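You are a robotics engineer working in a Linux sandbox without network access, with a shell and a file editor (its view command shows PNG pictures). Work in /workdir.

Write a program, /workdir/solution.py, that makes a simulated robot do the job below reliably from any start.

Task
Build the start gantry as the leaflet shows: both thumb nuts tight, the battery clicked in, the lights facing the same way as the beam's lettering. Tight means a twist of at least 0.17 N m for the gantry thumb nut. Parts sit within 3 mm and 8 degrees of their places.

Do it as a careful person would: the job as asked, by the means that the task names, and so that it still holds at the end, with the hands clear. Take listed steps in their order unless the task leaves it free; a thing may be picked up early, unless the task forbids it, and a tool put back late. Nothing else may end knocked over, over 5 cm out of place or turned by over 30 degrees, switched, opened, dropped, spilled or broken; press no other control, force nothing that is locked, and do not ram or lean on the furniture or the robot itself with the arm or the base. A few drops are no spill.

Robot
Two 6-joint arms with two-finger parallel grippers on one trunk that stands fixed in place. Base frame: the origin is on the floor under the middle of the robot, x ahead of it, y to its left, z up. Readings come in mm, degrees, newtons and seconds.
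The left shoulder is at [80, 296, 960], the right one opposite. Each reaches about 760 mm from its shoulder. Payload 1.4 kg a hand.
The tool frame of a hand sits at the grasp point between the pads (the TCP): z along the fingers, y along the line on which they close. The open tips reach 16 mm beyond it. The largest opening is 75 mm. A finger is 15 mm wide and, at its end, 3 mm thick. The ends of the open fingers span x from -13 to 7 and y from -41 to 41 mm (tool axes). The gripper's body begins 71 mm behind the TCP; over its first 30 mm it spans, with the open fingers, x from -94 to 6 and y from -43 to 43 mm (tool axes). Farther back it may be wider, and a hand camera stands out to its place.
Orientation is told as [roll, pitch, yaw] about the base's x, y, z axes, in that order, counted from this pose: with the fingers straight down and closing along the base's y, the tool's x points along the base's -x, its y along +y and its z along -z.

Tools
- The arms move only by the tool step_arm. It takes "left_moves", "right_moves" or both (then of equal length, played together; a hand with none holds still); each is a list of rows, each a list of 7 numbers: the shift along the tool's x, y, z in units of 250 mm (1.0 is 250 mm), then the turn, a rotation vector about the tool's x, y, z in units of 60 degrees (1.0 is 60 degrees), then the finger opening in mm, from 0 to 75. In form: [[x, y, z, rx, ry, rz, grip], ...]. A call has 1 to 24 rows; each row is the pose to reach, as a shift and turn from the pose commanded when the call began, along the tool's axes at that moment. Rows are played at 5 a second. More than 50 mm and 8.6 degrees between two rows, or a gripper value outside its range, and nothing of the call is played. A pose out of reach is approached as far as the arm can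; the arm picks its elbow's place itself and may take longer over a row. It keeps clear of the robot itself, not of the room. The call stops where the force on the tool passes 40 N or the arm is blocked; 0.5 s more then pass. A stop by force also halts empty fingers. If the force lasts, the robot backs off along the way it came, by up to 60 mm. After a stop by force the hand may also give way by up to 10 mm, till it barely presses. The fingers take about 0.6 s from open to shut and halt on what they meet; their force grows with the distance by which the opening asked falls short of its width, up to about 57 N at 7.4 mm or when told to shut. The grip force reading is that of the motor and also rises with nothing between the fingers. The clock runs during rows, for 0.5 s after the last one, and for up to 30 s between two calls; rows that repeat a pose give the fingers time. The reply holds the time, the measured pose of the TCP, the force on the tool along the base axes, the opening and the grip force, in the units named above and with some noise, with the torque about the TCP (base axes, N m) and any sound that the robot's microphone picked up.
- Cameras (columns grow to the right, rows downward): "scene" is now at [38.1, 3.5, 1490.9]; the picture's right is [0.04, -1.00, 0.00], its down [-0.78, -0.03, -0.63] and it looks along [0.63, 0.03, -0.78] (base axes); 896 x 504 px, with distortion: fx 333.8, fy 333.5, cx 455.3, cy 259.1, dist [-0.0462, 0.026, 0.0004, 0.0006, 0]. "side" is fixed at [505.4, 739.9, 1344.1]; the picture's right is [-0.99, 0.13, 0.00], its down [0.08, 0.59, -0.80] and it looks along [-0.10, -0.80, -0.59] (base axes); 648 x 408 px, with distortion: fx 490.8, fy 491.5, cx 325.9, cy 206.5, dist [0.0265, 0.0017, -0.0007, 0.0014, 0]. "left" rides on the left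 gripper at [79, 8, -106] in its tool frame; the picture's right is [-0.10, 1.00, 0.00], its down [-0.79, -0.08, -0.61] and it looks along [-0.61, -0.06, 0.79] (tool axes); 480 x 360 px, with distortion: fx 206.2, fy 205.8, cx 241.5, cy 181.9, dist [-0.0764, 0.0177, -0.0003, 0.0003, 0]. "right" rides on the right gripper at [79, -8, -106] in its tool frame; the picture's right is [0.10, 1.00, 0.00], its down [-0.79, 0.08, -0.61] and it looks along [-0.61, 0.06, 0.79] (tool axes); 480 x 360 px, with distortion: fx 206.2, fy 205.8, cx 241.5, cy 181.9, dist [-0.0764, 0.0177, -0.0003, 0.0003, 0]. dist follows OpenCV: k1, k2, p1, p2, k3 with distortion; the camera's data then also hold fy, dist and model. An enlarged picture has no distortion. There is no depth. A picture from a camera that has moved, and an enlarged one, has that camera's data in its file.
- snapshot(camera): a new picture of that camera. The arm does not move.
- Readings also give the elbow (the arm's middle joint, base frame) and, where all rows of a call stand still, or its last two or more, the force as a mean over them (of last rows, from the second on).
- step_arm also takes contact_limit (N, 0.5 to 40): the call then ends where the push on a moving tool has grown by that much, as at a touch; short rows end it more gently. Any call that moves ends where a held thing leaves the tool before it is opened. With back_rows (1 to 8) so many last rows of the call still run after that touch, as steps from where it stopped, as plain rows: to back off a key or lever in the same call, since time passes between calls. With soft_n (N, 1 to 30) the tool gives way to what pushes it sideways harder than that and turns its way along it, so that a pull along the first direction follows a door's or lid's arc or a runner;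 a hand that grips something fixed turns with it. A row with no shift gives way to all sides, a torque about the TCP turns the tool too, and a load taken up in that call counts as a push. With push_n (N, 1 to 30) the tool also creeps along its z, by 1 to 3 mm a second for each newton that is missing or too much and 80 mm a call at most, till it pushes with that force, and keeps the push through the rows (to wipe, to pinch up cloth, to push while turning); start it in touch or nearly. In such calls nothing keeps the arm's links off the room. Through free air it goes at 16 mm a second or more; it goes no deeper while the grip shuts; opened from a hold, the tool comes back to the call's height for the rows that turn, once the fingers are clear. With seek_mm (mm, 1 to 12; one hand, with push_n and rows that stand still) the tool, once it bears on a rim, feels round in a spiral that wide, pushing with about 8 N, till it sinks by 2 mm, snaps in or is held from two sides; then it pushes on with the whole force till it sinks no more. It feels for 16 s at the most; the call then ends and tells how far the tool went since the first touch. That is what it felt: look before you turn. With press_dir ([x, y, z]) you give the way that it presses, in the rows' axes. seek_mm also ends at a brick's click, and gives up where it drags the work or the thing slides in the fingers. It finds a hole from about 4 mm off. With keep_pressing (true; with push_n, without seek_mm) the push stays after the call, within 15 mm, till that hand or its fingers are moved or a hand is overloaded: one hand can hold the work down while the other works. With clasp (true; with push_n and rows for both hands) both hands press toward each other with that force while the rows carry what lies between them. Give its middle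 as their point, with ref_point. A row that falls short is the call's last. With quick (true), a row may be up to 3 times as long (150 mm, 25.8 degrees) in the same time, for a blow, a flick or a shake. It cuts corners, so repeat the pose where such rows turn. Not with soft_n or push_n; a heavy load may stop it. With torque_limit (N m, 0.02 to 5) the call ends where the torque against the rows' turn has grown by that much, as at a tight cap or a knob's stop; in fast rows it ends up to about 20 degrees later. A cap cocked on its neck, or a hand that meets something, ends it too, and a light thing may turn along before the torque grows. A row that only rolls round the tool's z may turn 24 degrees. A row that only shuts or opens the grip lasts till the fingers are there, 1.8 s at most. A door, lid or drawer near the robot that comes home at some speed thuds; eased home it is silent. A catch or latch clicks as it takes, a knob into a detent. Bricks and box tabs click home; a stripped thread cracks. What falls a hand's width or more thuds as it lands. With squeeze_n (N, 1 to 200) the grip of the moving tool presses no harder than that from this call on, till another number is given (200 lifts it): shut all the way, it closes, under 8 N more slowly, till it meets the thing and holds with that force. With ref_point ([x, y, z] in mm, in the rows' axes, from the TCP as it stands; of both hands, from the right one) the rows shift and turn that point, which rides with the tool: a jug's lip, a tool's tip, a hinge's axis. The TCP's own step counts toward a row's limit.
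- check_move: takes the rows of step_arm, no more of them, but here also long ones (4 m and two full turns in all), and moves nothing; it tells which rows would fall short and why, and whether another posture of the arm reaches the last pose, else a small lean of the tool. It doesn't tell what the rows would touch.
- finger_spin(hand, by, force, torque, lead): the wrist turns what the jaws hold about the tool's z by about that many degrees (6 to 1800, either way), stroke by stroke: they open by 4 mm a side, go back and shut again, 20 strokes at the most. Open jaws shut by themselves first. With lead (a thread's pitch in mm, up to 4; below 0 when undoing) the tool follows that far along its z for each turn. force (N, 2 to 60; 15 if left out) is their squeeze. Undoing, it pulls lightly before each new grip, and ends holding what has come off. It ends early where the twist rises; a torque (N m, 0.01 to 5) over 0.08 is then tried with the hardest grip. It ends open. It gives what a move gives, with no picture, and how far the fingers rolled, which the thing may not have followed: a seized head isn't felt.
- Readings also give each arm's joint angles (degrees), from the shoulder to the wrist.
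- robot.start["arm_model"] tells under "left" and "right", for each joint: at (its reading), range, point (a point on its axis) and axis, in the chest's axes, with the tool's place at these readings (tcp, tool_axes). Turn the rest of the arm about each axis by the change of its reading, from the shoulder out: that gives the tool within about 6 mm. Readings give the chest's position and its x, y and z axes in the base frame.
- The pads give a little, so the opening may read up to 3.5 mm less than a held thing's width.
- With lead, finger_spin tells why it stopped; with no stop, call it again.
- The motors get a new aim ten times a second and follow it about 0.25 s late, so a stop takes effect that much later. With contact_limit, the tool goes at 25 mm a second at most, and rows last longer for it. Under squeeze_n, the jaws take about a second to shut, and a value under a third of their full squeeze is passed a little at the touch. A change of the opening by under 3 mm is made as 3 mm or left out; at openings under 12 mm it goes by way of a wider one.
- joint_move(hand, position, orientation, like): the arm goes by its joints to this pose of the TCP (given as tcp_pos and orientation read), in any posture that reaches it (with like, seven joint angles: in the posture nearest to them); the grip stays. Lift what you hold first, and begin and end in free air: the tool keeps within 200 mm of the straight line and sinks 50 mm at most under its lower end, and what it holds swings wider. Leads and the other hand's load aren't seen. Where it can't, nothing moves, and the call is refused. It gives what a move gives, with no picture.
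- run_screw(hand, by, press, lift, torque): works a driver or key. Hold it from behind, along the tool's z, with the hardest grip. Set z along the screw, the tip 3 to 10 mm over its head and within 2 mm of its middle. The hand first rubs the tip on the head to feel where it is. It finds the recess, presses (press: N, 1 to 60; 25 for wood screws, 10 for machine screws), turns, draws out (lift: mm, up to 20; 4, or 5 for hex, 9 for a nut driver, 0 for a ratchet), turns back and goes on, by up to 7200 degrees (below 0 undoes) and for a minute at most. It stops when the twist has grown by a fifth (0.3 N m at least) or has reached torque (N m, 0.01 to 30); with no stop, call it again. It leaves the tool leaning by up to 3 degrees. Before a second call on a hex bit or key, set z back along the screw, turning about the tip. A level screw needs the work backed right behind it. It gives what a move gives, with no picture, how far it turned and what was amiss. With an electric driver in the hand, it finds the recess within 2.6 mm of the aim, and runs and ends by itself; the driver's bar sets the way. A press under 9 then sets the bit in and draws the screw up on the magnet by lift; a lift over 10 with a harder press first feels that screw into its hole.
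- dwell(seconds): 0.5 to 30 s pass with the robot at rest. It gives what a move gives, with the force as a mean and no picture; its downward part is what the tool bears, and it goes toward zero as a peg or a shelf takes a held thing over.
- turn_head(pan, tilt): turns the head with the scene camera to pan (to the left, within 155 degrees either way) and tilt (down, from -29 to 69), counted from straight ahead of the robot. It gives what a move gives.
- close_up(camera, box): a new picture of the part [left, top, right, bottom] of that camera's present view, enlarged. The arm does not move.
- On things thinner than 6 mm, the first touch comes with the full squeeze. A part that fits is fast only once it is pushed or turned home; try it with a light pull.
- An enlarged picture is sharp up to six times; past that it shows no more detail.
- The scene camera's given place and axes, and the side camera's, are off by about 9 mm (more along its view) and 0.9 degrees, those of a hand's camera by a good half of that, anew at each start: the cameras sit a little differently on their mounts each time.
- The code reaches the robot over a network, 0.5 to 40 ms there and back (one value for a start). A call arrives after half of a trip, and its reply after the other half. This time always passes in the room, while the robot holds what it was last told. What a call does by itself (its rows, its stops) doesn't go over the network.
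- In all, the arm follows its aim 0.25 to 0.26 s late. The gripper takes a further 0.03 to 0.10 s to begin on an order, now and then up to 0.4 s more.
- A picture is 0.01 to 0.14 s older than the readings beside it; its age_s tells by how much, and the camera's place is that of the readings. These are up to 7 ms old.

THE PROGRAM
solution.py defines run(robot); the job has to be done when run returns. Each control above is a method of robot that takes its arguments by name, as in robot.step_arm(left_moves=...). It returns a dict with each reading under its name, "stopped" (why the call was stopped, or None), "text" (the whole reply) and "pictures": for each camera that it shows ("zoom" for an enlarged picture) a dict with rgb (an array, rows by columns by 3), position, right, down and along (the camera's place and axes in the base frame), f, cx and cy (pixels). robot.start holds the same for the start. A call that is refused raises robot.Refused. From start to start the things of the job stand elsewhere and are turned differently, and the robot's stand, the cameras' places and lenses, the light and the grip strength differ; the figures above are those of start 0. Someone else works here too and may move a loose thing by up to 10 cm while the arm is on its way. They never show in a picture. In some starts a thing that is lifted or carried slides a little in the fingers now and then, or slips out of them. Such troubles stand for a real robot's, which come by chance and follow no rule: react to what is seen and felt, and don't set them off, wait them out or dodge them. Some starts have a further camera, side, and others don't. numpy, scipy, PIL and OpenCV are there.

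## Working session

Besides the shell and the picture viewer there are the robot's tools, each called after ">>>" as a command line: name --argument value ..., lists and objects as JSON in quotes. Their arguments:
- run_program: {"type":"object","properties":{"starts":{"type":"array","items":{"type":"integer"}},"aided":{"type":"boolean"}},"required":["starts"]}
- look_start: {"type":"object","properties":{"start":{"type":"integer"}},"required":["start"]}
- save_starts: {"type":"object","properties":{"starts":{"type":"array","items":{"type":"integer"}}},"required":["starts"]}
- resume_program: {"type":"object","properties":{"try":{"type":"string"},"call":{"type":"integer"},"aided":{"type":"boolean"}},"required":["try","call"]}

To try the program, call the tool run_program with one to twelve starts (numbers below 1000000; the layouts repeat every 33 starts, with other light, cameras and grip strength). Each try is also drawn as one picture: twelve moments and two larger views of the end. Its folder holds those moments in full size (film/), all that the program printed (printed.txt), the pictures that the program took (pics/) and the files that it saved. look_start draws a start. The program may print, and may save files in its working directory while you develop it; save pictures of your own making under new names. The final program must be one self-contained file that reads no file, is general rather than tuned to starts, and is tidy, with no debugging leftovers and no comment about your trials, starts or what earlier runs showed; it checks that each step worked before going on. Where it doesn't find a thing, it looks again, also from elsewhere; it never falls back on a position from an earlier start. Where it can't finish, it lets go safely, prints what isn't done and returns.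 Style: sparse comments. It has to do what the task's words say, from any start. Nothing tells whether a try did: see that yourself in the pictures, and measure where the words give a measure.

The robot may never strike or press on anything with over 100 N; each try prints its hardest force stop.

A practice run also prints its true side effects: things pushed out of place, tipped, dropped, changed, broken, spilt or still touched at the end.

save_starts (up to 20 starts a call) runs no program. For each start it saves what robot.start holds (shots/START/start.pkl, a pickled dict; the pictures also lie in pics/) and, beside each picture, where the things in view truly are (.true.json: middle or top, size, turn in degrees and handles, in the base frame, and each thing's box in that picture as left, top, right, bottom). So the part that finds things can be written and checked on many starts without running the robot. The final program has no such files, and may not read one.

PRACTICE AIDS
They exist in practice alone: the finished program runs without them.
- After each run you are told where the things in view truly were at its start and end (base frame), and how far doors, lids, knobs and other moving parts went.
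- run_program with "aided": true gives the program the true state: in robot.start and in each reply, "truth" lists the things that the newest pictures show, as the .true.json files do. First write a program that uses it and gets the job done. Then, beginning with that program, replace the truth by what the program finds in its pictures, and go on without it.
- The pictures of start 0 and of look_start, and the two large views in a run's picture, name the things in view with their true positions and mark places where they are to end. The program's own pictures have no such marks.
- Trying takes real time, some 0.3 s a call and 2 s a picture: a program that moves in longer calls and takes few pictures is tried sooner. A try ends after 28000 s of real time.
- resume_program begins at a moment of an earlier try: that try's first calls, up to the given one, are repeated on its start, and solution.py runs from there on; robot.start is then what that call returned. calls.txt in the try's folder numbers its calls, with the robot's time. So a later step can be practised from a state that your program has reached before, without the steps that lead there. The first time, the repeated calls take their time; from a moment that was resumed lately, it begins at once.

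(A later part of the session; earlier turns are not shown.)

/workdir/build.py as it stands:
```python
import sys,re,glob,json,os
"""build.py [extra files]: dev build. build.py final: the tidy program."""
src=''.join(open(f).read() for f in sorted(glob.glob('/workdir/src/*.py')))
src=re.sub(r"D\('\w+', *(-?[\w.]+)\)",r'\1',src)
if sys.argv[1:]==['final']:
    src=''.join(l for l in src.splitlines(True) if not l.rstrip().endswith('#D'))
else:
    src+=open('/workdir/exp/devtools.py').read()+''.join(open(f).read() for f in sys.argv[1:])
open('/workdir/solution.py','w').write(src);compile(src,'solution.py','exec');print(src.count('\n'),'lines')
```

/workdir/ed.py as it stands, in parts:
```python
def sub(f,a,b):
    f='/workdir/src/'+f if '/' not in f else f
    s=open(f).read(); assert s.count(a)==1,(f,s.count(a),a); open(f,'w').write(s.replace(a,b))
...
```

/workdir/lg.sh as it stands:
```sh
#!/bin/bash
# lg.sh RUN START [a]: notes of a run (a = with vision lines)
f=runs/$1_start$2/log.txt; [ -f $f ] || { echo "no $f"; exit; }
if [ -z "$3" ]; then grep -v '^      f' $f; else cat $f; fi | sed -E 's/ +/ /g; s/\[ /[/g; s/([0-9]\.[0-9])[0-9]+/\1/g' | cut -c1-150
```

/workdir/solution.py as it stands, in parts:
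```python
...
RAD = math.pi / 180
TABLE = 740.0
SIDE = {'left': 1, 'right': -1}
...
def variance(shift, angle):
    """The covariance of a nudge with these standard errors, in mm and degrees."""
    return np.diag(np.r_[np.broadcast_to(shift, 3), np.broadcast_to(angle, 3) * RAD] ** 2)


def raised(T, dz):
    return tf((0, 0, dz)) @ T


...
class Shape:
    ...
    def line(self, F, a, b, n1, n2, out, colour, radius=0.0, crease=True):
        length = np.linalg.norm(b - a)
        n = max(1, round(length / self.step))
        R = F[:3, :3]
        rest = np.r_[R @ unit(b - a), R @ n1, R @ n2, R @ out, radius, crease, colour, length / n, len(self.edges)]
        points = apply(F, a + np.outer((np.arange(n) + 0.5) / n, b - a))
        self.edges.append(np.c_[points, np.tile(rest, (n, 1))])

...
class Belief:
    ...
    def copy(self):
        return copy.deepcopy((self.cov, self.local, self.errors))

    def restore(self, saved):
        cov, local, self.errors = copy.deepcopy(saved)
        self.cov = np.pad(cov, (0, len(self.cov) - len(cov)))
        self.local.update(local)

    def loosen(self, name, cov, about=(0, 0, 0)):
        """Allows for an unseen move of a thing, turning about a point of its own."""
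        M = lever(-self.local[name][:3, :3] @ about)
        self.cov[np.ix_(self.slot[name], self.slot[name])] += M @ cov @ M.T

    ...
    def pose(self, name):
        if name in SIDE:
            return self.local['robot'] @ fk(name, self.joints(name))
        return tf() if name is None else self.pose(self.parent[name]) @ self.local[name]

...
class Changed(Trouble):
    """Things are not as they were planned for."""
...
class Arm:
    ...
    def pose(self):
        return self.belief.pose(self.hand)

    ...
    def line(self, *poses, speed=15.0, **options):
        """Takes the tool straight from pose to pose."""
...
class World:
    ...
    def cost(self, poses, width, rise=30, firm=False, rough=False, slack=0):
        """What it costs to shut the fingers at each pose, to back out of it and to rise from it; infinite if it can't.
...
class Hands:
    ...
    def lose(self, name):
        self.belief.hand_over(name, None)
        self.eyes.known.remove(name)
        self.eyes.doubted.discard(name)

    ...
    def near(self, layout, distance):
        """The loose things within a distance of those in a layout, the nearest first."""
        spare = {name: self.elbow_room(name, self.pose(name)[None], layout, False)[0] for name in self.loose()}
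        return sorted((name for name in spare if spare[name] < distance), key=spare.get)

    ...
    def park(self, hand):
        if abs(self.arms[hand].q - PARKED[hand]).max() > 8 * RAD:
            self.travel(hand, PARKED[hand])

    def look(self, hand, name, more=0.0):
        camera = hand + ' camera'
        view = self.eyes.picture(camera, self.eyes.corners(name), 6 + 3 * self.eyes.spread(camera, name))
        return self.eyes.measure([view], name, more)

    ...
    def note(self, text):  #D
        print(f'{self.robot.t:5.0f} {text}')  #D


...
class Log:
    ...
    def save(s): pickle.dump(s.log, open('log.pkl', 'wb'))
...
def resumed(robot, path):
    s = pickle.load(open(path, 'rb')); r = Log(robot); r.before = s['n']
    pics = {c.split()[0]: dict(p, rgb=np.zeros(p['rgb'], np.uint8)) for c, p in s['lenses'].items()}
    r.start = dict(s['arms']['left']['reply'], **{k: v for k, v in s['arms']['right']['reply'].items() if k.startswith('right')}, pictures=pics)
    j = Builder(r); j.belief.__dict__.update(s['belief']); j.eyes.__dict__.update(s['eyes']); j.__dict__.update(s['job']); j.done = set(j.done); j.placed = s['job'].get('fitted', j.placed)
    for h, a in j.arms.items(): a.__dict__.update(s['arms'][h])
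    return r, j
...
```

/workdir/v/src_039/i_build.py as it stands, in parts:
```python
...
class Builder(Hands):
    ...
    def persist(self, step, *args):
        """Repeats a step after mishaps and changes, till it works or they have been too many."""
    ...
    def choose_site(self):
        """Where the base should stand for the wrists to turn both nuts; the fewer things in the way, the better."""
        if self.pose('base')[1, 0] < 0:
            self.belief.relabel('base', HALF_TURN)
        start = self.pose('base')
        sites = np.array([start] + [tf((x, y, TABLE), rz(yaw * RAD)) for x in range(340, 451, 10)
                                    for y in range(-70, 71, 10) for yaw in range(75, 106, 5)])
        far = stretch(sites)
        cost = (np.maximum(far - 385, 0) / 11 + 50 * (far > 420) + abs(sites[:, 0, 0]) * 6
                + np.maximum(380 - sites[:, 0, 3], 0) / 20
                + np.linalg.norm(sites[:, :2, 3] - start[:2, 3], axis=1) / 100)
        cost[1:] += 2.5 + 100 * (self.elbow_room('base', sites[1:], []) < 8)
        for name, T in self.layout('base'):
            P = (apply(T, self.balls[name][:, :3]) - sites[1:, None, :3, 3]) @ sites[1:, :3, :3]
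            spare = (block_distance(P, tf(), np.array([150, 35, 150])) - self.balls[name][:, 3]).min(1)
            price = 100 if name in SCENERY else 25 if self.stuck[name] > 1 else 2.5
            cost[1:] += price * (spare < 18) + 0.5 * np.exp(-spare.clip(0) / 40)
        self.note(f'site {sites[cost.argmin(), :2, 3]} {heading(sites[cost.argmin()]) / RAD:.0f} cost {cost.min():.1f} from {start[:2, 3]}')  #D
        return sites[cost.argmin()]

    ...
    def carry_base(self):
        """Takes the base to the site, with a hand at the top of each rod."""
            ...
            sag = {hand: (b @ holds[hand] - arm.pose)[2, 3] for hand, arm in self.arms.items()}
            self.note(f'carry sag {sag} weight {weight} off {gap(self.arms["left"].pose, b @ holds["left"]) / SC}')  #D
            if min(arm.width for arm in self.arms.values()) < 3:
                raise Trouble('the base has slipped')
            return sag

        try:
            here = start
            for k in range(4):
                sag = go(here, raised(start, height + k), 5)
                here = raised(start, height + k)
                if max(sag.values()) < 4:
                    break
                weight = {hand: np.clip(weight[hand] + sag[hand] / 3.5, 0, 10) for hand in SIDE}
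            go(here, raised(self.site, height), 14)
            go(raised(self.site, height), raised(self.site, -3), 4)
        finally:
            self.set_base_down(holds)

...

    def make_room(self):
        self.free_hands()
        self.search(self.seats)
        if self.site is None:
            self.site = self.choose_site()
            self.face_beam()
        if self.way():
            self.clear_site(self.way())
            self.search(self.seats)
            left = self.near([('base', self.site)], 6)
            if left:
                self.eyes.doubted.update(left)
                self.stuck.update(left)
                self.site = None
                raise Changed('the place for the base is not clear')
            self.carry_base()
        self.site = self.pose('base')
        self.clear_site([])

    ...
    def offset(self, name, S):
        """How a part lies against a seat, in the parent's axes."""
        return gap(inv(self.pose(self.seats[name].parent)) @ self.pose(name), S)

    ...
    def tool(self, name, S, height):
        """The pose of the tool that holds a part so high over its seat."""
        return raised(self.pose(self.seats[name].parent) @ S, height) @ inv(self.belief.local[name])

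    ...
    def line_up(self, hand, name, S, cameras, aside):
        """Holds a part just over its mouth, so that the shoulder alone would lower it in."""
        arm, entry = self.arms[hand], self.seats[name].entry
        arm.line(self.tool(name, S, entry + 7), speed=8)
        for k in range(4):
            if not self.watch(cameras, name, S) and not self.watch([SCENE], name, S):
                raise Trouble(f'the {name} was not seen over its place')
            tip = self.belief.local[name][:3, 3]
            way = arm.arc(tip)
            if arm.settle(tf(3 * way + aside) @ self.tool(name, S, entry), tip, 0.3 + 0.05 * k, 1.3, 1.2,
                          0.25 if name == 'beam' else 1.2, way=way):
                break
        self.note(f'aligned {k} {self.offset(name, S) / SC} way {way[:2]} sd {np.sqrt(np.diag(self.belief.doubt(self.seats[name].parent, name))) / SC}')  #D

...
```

View /workdir/v/m.png

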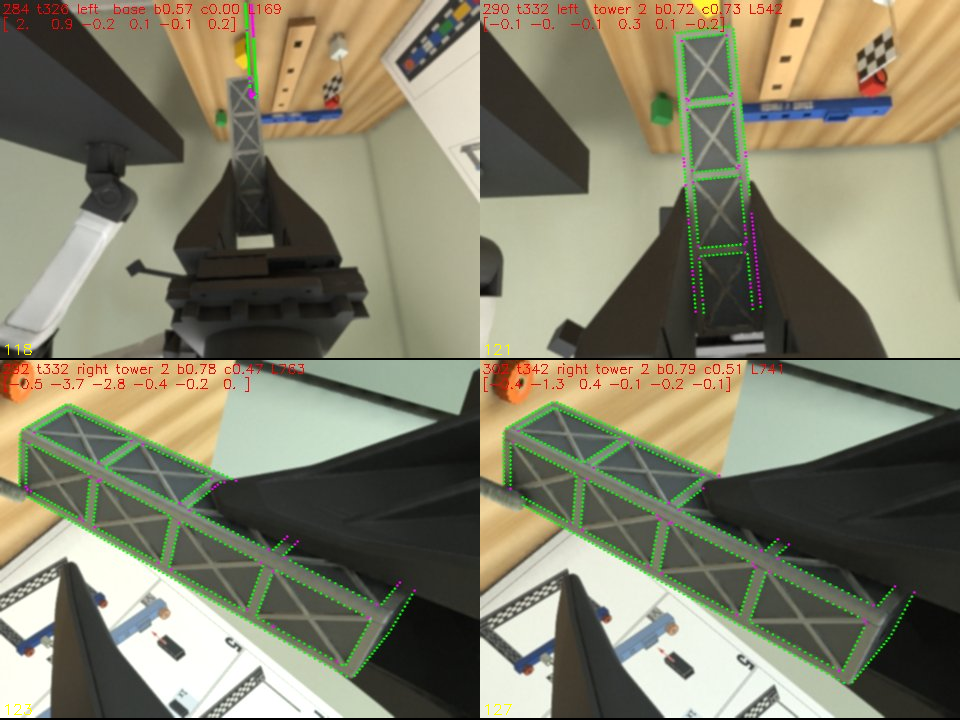

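```bash
cd /workdir && export OMP_NUM_THREADS=1 && cat > p1.py <<'EOF'
from ed import *
I='i_build.py'
sub(I,'''        arm.line(self.tool(name, S, entry + 7), speed=8)
        for k in range(4):
            if not self.watch''','''        for k in range(4):
            below = entry - self.offset(name, S)[2]
            if k == 0 or below > 4:
                arm.line(*[raised(arm.pose, below + 7)] * int(below > 4), self.tool(name, S, entry + 7), speed=8)
            if not self.watch''')
sub(I,'''        cost[1:] += 2.5 + 100''','''        cost += 25 * self.perched() * (abs(sites[:, 0, 3] - start[0, 3]) < 55)
        cost[1:] += 2.5 + 100''')
sub(I,'''    def make_room(self):
''','''    def perched(self):
        T = self.pose('base')
        return T[2, 3] > TABLE + 4 and T[2, 2] < math.cos(1.7 * RAD)

    def check_footing(self):
        """Looks from both sides whether the base stands flat; if not, another site has to be found."""
        flat = self.belief.copy()
        self.belief.loosen('base', variance((3, 3, 6), (3, 3, 1)))
        for hand in SIDE:
            self.look(hand, 'base')
        self.note(f'footing {self.pose("base")[2, 3] - TABLE:.1f} {math.acos(self.pose("base")[2, 2]) / RAD:.1f}')  #D
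        if self.perched():
            self.site = None
            for name in self.near([('base', self.pose('base'))], 60) + ['rack'] * ('rack' in self.eyes.known):
                self.lose(name)
            raise Changed('the base has come down on something')
        self.belief.restore(flat)

    def make_room(self):
''')
sub(I,'''            self.carry_base()
        self.site''','''            self.carry_base()
            self.check_footing()
        self.site''')
EOF
python3 p1.py; python3 build.py final; python3 lint.py; awk 'length>120' solution.py; ls runs/040_start229 | grep ck | head -3; cat > exp/e15.py <<'EOF'
CK = '/workdir/runs/040_start229/ck0054_make_room.pkl'
def run(robot):
    r, j = resumed(robot, CK)
    try:
        j.persist(j.make_room)
        for name in ('tower 1', 'tower 2'): j.persist(j.step, name)
        for hand in SIDE: j.park(hand)
    except Trouble as e: print('GAVE UP', e)
    except Exception: print(traceback.format_exc()[-900:])
    r.save()
EOF
python3 build.py exp/e15.py
```

```text
3037 lines
used once: []
attrs never read: []
methods never called: []
self attrs undefined: set()
ck0000_get_ready.pkl
ck0054_make_room.pkl
ck0110_steptower1.pkl
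3145 lines
```

```bash
cd /workdir; cat exp/e15.py; tail -5 solution.py; wc -l src/*.py
```

```text
CK = '/workdir/runs/040_start229/ck0054_make_room.pkl'
def run(robot):
    r, j = resumed(robot, CK)
    try:
        j.persist(j.make_room)
        for name in ('tower 1', 'tower 2'): j.persist(j.step, name)
        for hand in SIDE: j.park(hand)
    except Trouble as e: print('GAVE UP', e)
    except Exception: print(traceback.format_exc()[-900:])
    r.save()
        for name in ('tower 1', 'tower 2'): j.persist(j.step, name)
        for hand in SIDE: j.park(hand)
    except Trouble as e: print('GAVE UP', e)
    except Exception: print(traceback.format_exc()[-900:])
    r.save()
   211 src/a_geom.py
   282 src/b_shapes.py
   287 src/c_vision.py
   149 src/d_belief.py
   231 src/e_arm.py
   441 src/f_eyes.py
   321 src/g_plan.py
   442 src/h_job.py
   712 src/i_build.py
  3076 total
```

>>> resume_program --try "040_start229" --call 54

```text
start 229: the program ran to its end; ended at 332 s after 276 calls; force stops 0; side effects: none; picture: runs/041_start229/film.png
truly, at the start (base frame, mm): gantry base middle [461.0, 50.0, 820.0], turned -76.0 degrees; gantry beam middle [266.0, 170.0, 751.0], turned -99.0 degrees; truss tower middle [596.0, 299.0, 800.0], turned -107.0 degrees; truss tower middle [543.0, 421.0, 800.0], turned -49.0 degrees; red start light middle [463.0, -259.0, 760.0], turned -52.0 degrees; yellow start light middle [311.0, -99.0, 760.0], turned -14.0 degrees; green start light middle [417.0, -382.0, 751.0], turned 155.0 degrees; chequered flag middle [314.0, -259.0, 749.0], turned -141.0 degrees; gantry thumb nut middle [354.0, 183.0, 746.0], turned 93.0 degrees; gantry thumb nut middle [432.0, 319.0, 746.0], turned -43.0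 degrees; block battery middle [586.0, 363.0, 749.0], turned 139.0 degrees; start gantry leaflet middle [628.0, 37.0, 883.0], turned -88.0 degrees
truly, at the end (base frame, mm): gantry base middle [334.0, -20.0, 820.0], turned -90.0 degrees; gantry beam middle [266.0, 170.0, 751.0], turned -99.0 degrees; truss tower middle [334.0, -145.0, 807.0], turned 180.0 degrees; truss tower middle [335.0, 104.0, 807.0], turned -90.0 degrees; red start light middle [463.0, -259.0, 760.0], turned -52.0 degrees; yellow start light middle [524.0, -360.0, 760.0], turned -150.0 degrees; green start light middle [417.0, -382.0, 751.0], turned 155.0 degrees; chequered flag middle [314.0, -259.0, 749.0], turned -141.0 degrees; gantry thumb nut middle [354.0, 183.0, 746.0], turned 93.0 degrees; gantry thumb nut middle [432.0, 319.0, 746.0], turned -43.0 degrees; block battery middle [586.0, 363.0, 749.0], turned 139.0 degrees
truly, parts that move: pedal bin lid turns from 0 (shut) to 94 (open) degrees: -0 at the start, -0 to -0 on the way, -0 at the end
Trying again: the base has come down on something.
```

```bash
cd /workdir; ./lg.sh 041 229 | head -80; grep -n "def perched" -A45 src/*.py
```

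```text
 62 [2] site [400. 0.] 90 cost 4.4 from [469.0 50.1]
 62 [2] site beam [56.4 55.2]
 62 [2] leaving green light None
 95 [26] width 5.6 of 6 force 50.7
 96 [27] width 5.6 of 6 force 51.4
 98 [28] carry sag {'left': np.float64(6.2), 'right': np.float64(5.1)} weight {'left': 4.0, 'right': 4.0} off [-0.2 -0.1 -6.2 0.1 0.5 -0.0]
 99 [29] carry sag {'left': np.float64(1.8), 'right': np.float64(1.6)} weight {'left': np.float64(5.7), 'right': np.float64(5.4)} off [1.1 -0.0 -1.9 0
 102 [30] carry sag {'left': np.float64(-0.8), 'right': np.float64(-2.1)} weight {'left': np.float64(5.7), 'right': np.float64(5.4)} off [3.9 -0.6 0.8
 104 [31] carry sag {'left': np.float64(-11.4), 'right': np.float64(-18.7)} weight {'left': np.float64(5.7), 'right': np.float64(5.4)} off [4.1 0.2 11
 114 [40] base off site [-1.5 -3.6 0.0 -0.0 -0.0 3.4]
 114 [42] footing 8.0 3.2
 114 [42] TROUBLE the base has come down on something
 127 [54] site [340. -20.] 90 cost 9.0 from [398.4 -3.4]
 127 [54] site beam [46.6 43.2]
 127 [54] == staging yellow light blocking True later None right 6.1 to [540.7 -361.3 740. ]
 146 [63] width 23.0 of 24 force 51.1
 163 [76] put down at height 0.5 off [-3.6 -0.1 0.5 -0.0 0.7 -0.2]
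 189 [100] width 5.6 of 6 force 51.1
 190 [101] width 5.6 of 6 force 51.0
 193 [102] carry sag {'left': np.float64(5.9), 'right': np.float64(5.6)} weight {'left': 4.0, 'right': 4.0} off [-0.8 -0.2 -5.9 0.1 0.8 -0.0]
 194 [103] carry sag {'left': np.float64(1.9), 'right': np.float64(1.9)} weight {'left': np.float64(5.6), 'right': np.float64(5.6)} off [-0.1 -0.0 -2.
 196 [104] carry sag {'left': np.float64(-0.1), 'right': np.float64(-0.5)} weight {'left': np.float64(5.6), 'right': np.float64(5.6)} off [1.1 -0.6 0.
 199 [105] carry sag {'left': np.float64(-4.3), 'right': np.float64(-3.4)} weight {'left': np.float64(5.6), 'right': np.float64(5.6)} off [1.9 -0.6 4.
 209 [114] base off site [2.8 -0.7 0.0 -0.1 0.1 -0.2]
 209 [116] footing 0.0 0.3
 209 [117] == tower 1: left cost 1.5 tilt 45 stop None
 228 [131] width 23.6 of 24 force 51.2
 236 [137] witness merit 0.9 of 30 from [-169.9 -92.8 136.4]
 249 [161] aligned 2 [-0.3 0.1 154.9 -0.0 0.0 -0.2] way [0.0 -0.0] sd [0.2 0.2 0.2 0.1 0.1 0.1]
 251 [162] sunk [0.2 0.5 147.1 0.5 -0.6 -0.2]
 251 [166] seen [0.4 1.0 145.7 0.6 -0.7 -0.2]
 251 [166] felt [0.0 0.7 145.3 0.6 -0.7 -0.2]
 254 [171] lowered [0.5 0.4 90.7 -0.0 0. -0.2 ]
 257 [176] lowered [0.4 0.3 14.0 0.1 -0.0 -0.1]
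 259 [181] lowered [-0.2 -0.3 0.5 0.0 0.0 -0.1]
 261 [186] pressed [-0.2 -0.3 0.2 0.0 0.1 -0.1 ]
 266 [194] seated ['left camera', 'right camera'] [-0.0 -0.3 0.4 0.1 0.2 -0.2] [0.]
 266 [195] == tower 2: left cost 1.4 tilt 30 stop None
 286 [210] width 23.6 of 24 force 50.8
 292 [216] witness merit 0.9 of 2 from [-61.7 -216.9 70.3]
 306 [240] aligned 2 [-0.8 0.2 155.7 0.2 -0.6 -0.4] way [0.1 -0.1] sd [0.1 0.1 0.1 0.0 0.0 0.1]
 308 [241] sunk [0.2 0.5 143.4 1.6 -2.0 -0.4]
 308 [245] seen [0.1 0.6 142.7 1.6 -2.0 -0.3]
 308 [245] felt [0.1 0.0 142.1 1.6 -2.0 -0.3]
 311 [250] lowered [-0.6 0.5 90.2 0.1 0.0 0.0]
 314 [255] lowered [-0.0 0.4 11.4 0.2 -0.1 0.1]
 316 [260] lowered [-0.0 -0.3 0.4 0.0 -0.1 -0.1]
 318 [265] pressed [-0.0 -0.4 0.3 0.0 -0.1 -0.1]
 323 [273] seated ['left camera', 'right camera'] [0.0 -0.2 0.6 -0.0 -0.2 0.1] [0.]
src/i_build.py:285:    def perched(self):
src/i_build.py-286-        T = self.pose('base')
src/i_build.py-287-        return T[2, 3] > TABLE + 4 and T[2, 2] < math.cos(1.7 * RAD)
src/i_build.py-288-
src/i_build.py-289-    def check_footing(self):
src/i_build.py-290-        """Looks from both sides whether the base stands flat; if not, another site has to be found."""
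src/i_build.py-291-        flat = self.belief.copy()
src/i_build.py-292-        self.belief.loosen('base', variance((3, 3, 6), (3, 3, 1)))
src/i_build.py-293-        for hand in SIDE:
src/i_build.py-294-            self.look(hand, 'base')
src/i_build.py-295-        self.note(f'footing {self.pose("base")[2, 3] - TABLE:.1f} {math.acos(self.pose("base")[2, 2]) / RAD:.1f}')  #D
src/i_build.py-296-        if self.perched():
src/i_build.py-297-            self.site = None
src/i_build.py-298-            for name in self.near([('base', self.pose('base'))], 60) + ['rack'] * ('rack' in self.eyes.known):
src/i_build.py-299-                self.lose(name)
src/i_build.py-300-            raise Changed('the base has come down on something')
src/i_build.py-301-        self.belief.restore(flat)
src/i_build.py-302-
src/i_build.py-303-    def make_room(self):
src/i_build.py-304-        self.free_hands()
src/i_build.py-305-        self.search(self.seats)
src/i_build.py-306-        if self.site is None:
src/i_build.py-307-            self.site = self.choose_site()
src/i_build.py-308-            self.face_beam()
src/i_build.py-309-        if self.way():
src/i_build.py-310-            self.clear_site(self.way())
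src/i_build.py-311-            self.search(self.seats)
src/i_build.py-312-            left = self.near([('base', self.site)], 6)
src/i_build.py-313-            if left:
src/i_build.py-314-                self.eyes.doubted.update(left)
src/i_build.py-315-                self.stuck.update(left)
src/i_build.py-316-                self.site = None
src/i_build.py-317-                raise Changed('the place for the base is not clear')
src/i_build.py-318-            self.carry_base()
src/i_build.py-319-            self.check_footing()
src/i_build.py-320-        self.site = self.pose('base')
src/i_build.py-321-        self.clear_site([])
src/i_build.py-322-
src/i_build.py-323-    def free_hands(self, but=None):
src/i_build.py-324-        for hand in SIDE:
src/i_build.py-325-            if self.held(hand) not in (None, but):
src/i_build.py-326-                self.put_down(self.held(hand), hand)
src/i_build.py-327-
src/i_build.py-328-    # ------------------------------------------------------------ fitting the parts
src/i_build.py-329-
src/i_build.py-330-    def at_home(self, name):
```

View /workdir/runs/041_start229/film.png

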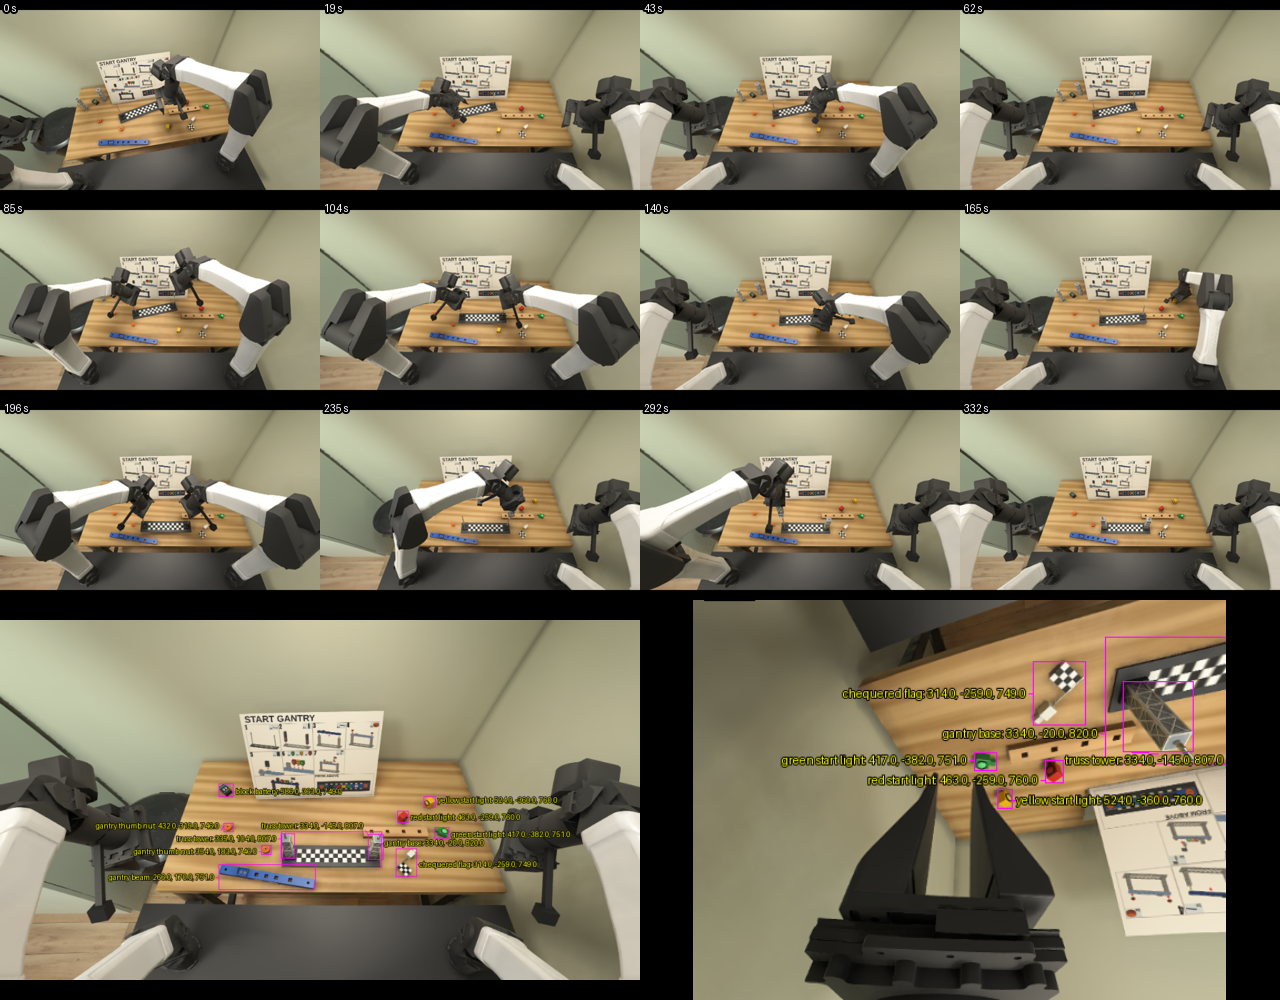

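```bash
cd /workdir; mkdir -p v/src_041; cp src/*.py v/src_041/; cat all25.sh; timeout 560 ./all25.sh | grep -v clicked | tail -50
```

```text
#!/bin/bash
# all25.sh [suffix]: offline run of all layouts
export OMP_NUM_THREADS=1 OPENBLAS_NUM_THREADS=1
timeout 570 python3 t25.py $(for s in $(seq 0 2 32); do echo $s$1; done) > v/a.txt 2>&1 &
timeout 570 python3 t25.py $(for s in $(seq 1 2 32); do echo $s$1; done) > v/b.txt 2>&1; wait
cat v/a.txt v/b.txt | sort -n | sed -E 's/no way was found to bring the/noway/g; s/ to its place//g; s/TROUBLE/T/g' > v/c.txt
grep ' ok .*\[\]' v/c.txt | awk '{printf "%s(%s,%ss) ",$1,$4,$6}'; echo; grep -v ' ok .*\[\]' v/c.txt | cut -c1-260
1(13,28s) 2(14,12s) 4(15,23s) 5(14,37s) 6(16,23s) 7(12,14s) 8(14,15s) 9(12,12s) 10(13,17s) 11(16,25s) 12(15,20s) 13(14,11s) 14(15,19s) 15(16,21s) 16(13,13s) 17(11,7s) 18(14,16s) 19(14,19s) 20(12,10s) 21(15,23s) 22(13,14s) 23(15,20s) 25(13,18s) 26(13,14s) 27(14,18s) 28(13,10s) 29(12,11s) 30(13,19s) 31(15,20s) 32(14,26s) 
0 ok picks 16 cpu 19 ['leaving battery None', 'shove battery L 12 t55 by [-42 73 0 ] 4']
3 ok picks 16 cpu 12 ['leaving nut 2 None', 'shove nut 2 L 21 t55 by [-38 22 0 ] 4']
24 ok picks 18 cpu 22 ['leaving beam None', 'leaving nut 1 None', 'shove beam L 5 t45 by [-80 46 0 ] 3', 'shove nut 1 L 6 t62 by [-80 46 0 ] 3']
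```

```bash
cd /workdir; python3 build.py exp/e11.py; tail -30 solution.py; ls runs | tail -5
```

```text
3149 lines
             lenses={c: {k: (v.shape if k == 'rgb' else v) for k, v in p.items()} for c, p in j.eyes.lenses.items()},
             arms={h: {k: ({a: b for a, b in v.items() if a != 'pictures'} if k == 'reply' else v) for k, v in a.__dict__.items() if k not in ('robot', 'belief')} for h, a in j.arms.items()},
             job={k: v for k, v in j.__dict__.items() if k in ('placed', 'site', 'done', 'fast', 'attempts', 'pad_give', 'shoved')}, n=n)
    pickle.dump(s, open(f'ck{n:04d}_{tag.replace(" ", "")}.pkl', 'wb'))
def resumed(robot, path):
    s = pickle.load(open(path, 'rb')); r = Log(robot); r.before = s['n']
    pics = {c.split()[0]: dict(p, rgb=np.zeros(p['rgb'], np.uint8)) for c, p in s['lenses'].items()}
    r.start = dict(s['arms']['left']['reply'], **{k: v for k, v in s['arms']['right']['reply'].items() if k.startswith('right')}, pictures=pics)
    j = Builder(r); j.belief.__dict__.update(s['belief']); j.eyes.__dict__.update(s['eyes']); j.__dict__.update(s['job']); j.done = set(j.done); j.placed = s['job'].get('fitted', j.placed)
    for h, a in j.arms.items(): a.__dict__.update(s['arms'][h])
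    return r, j
if 'Builder' in globals():
    _persist = Builder.persist
    def _kept(self, step, *args):
        checkpoint(self, step.__name__ + ''.join(args)); return _persist(self, step, *args)
    Builder.persist = _kept

_run, _Builder = run, Builder
class TimeUp(BaseException): pass
_add = Log.add
def _capped(s, n, k, r):
    _add(s, n, k, r)
    if s.t > 2700: raise TimeUp
Log.add = _capped
def run(robot):
    r = Log(robot); t0 = time.process_time()
    try: _run(r)
    except TimeUp: print('TIME CAP')
    except Exception: print(traceback.format_exc()[-600:])
    r.save(); print('t', round(r.t), 'cpu', round(time.process_time() - t0))
040_start212
040_start214
040_start215
040_start229
041_start229
```

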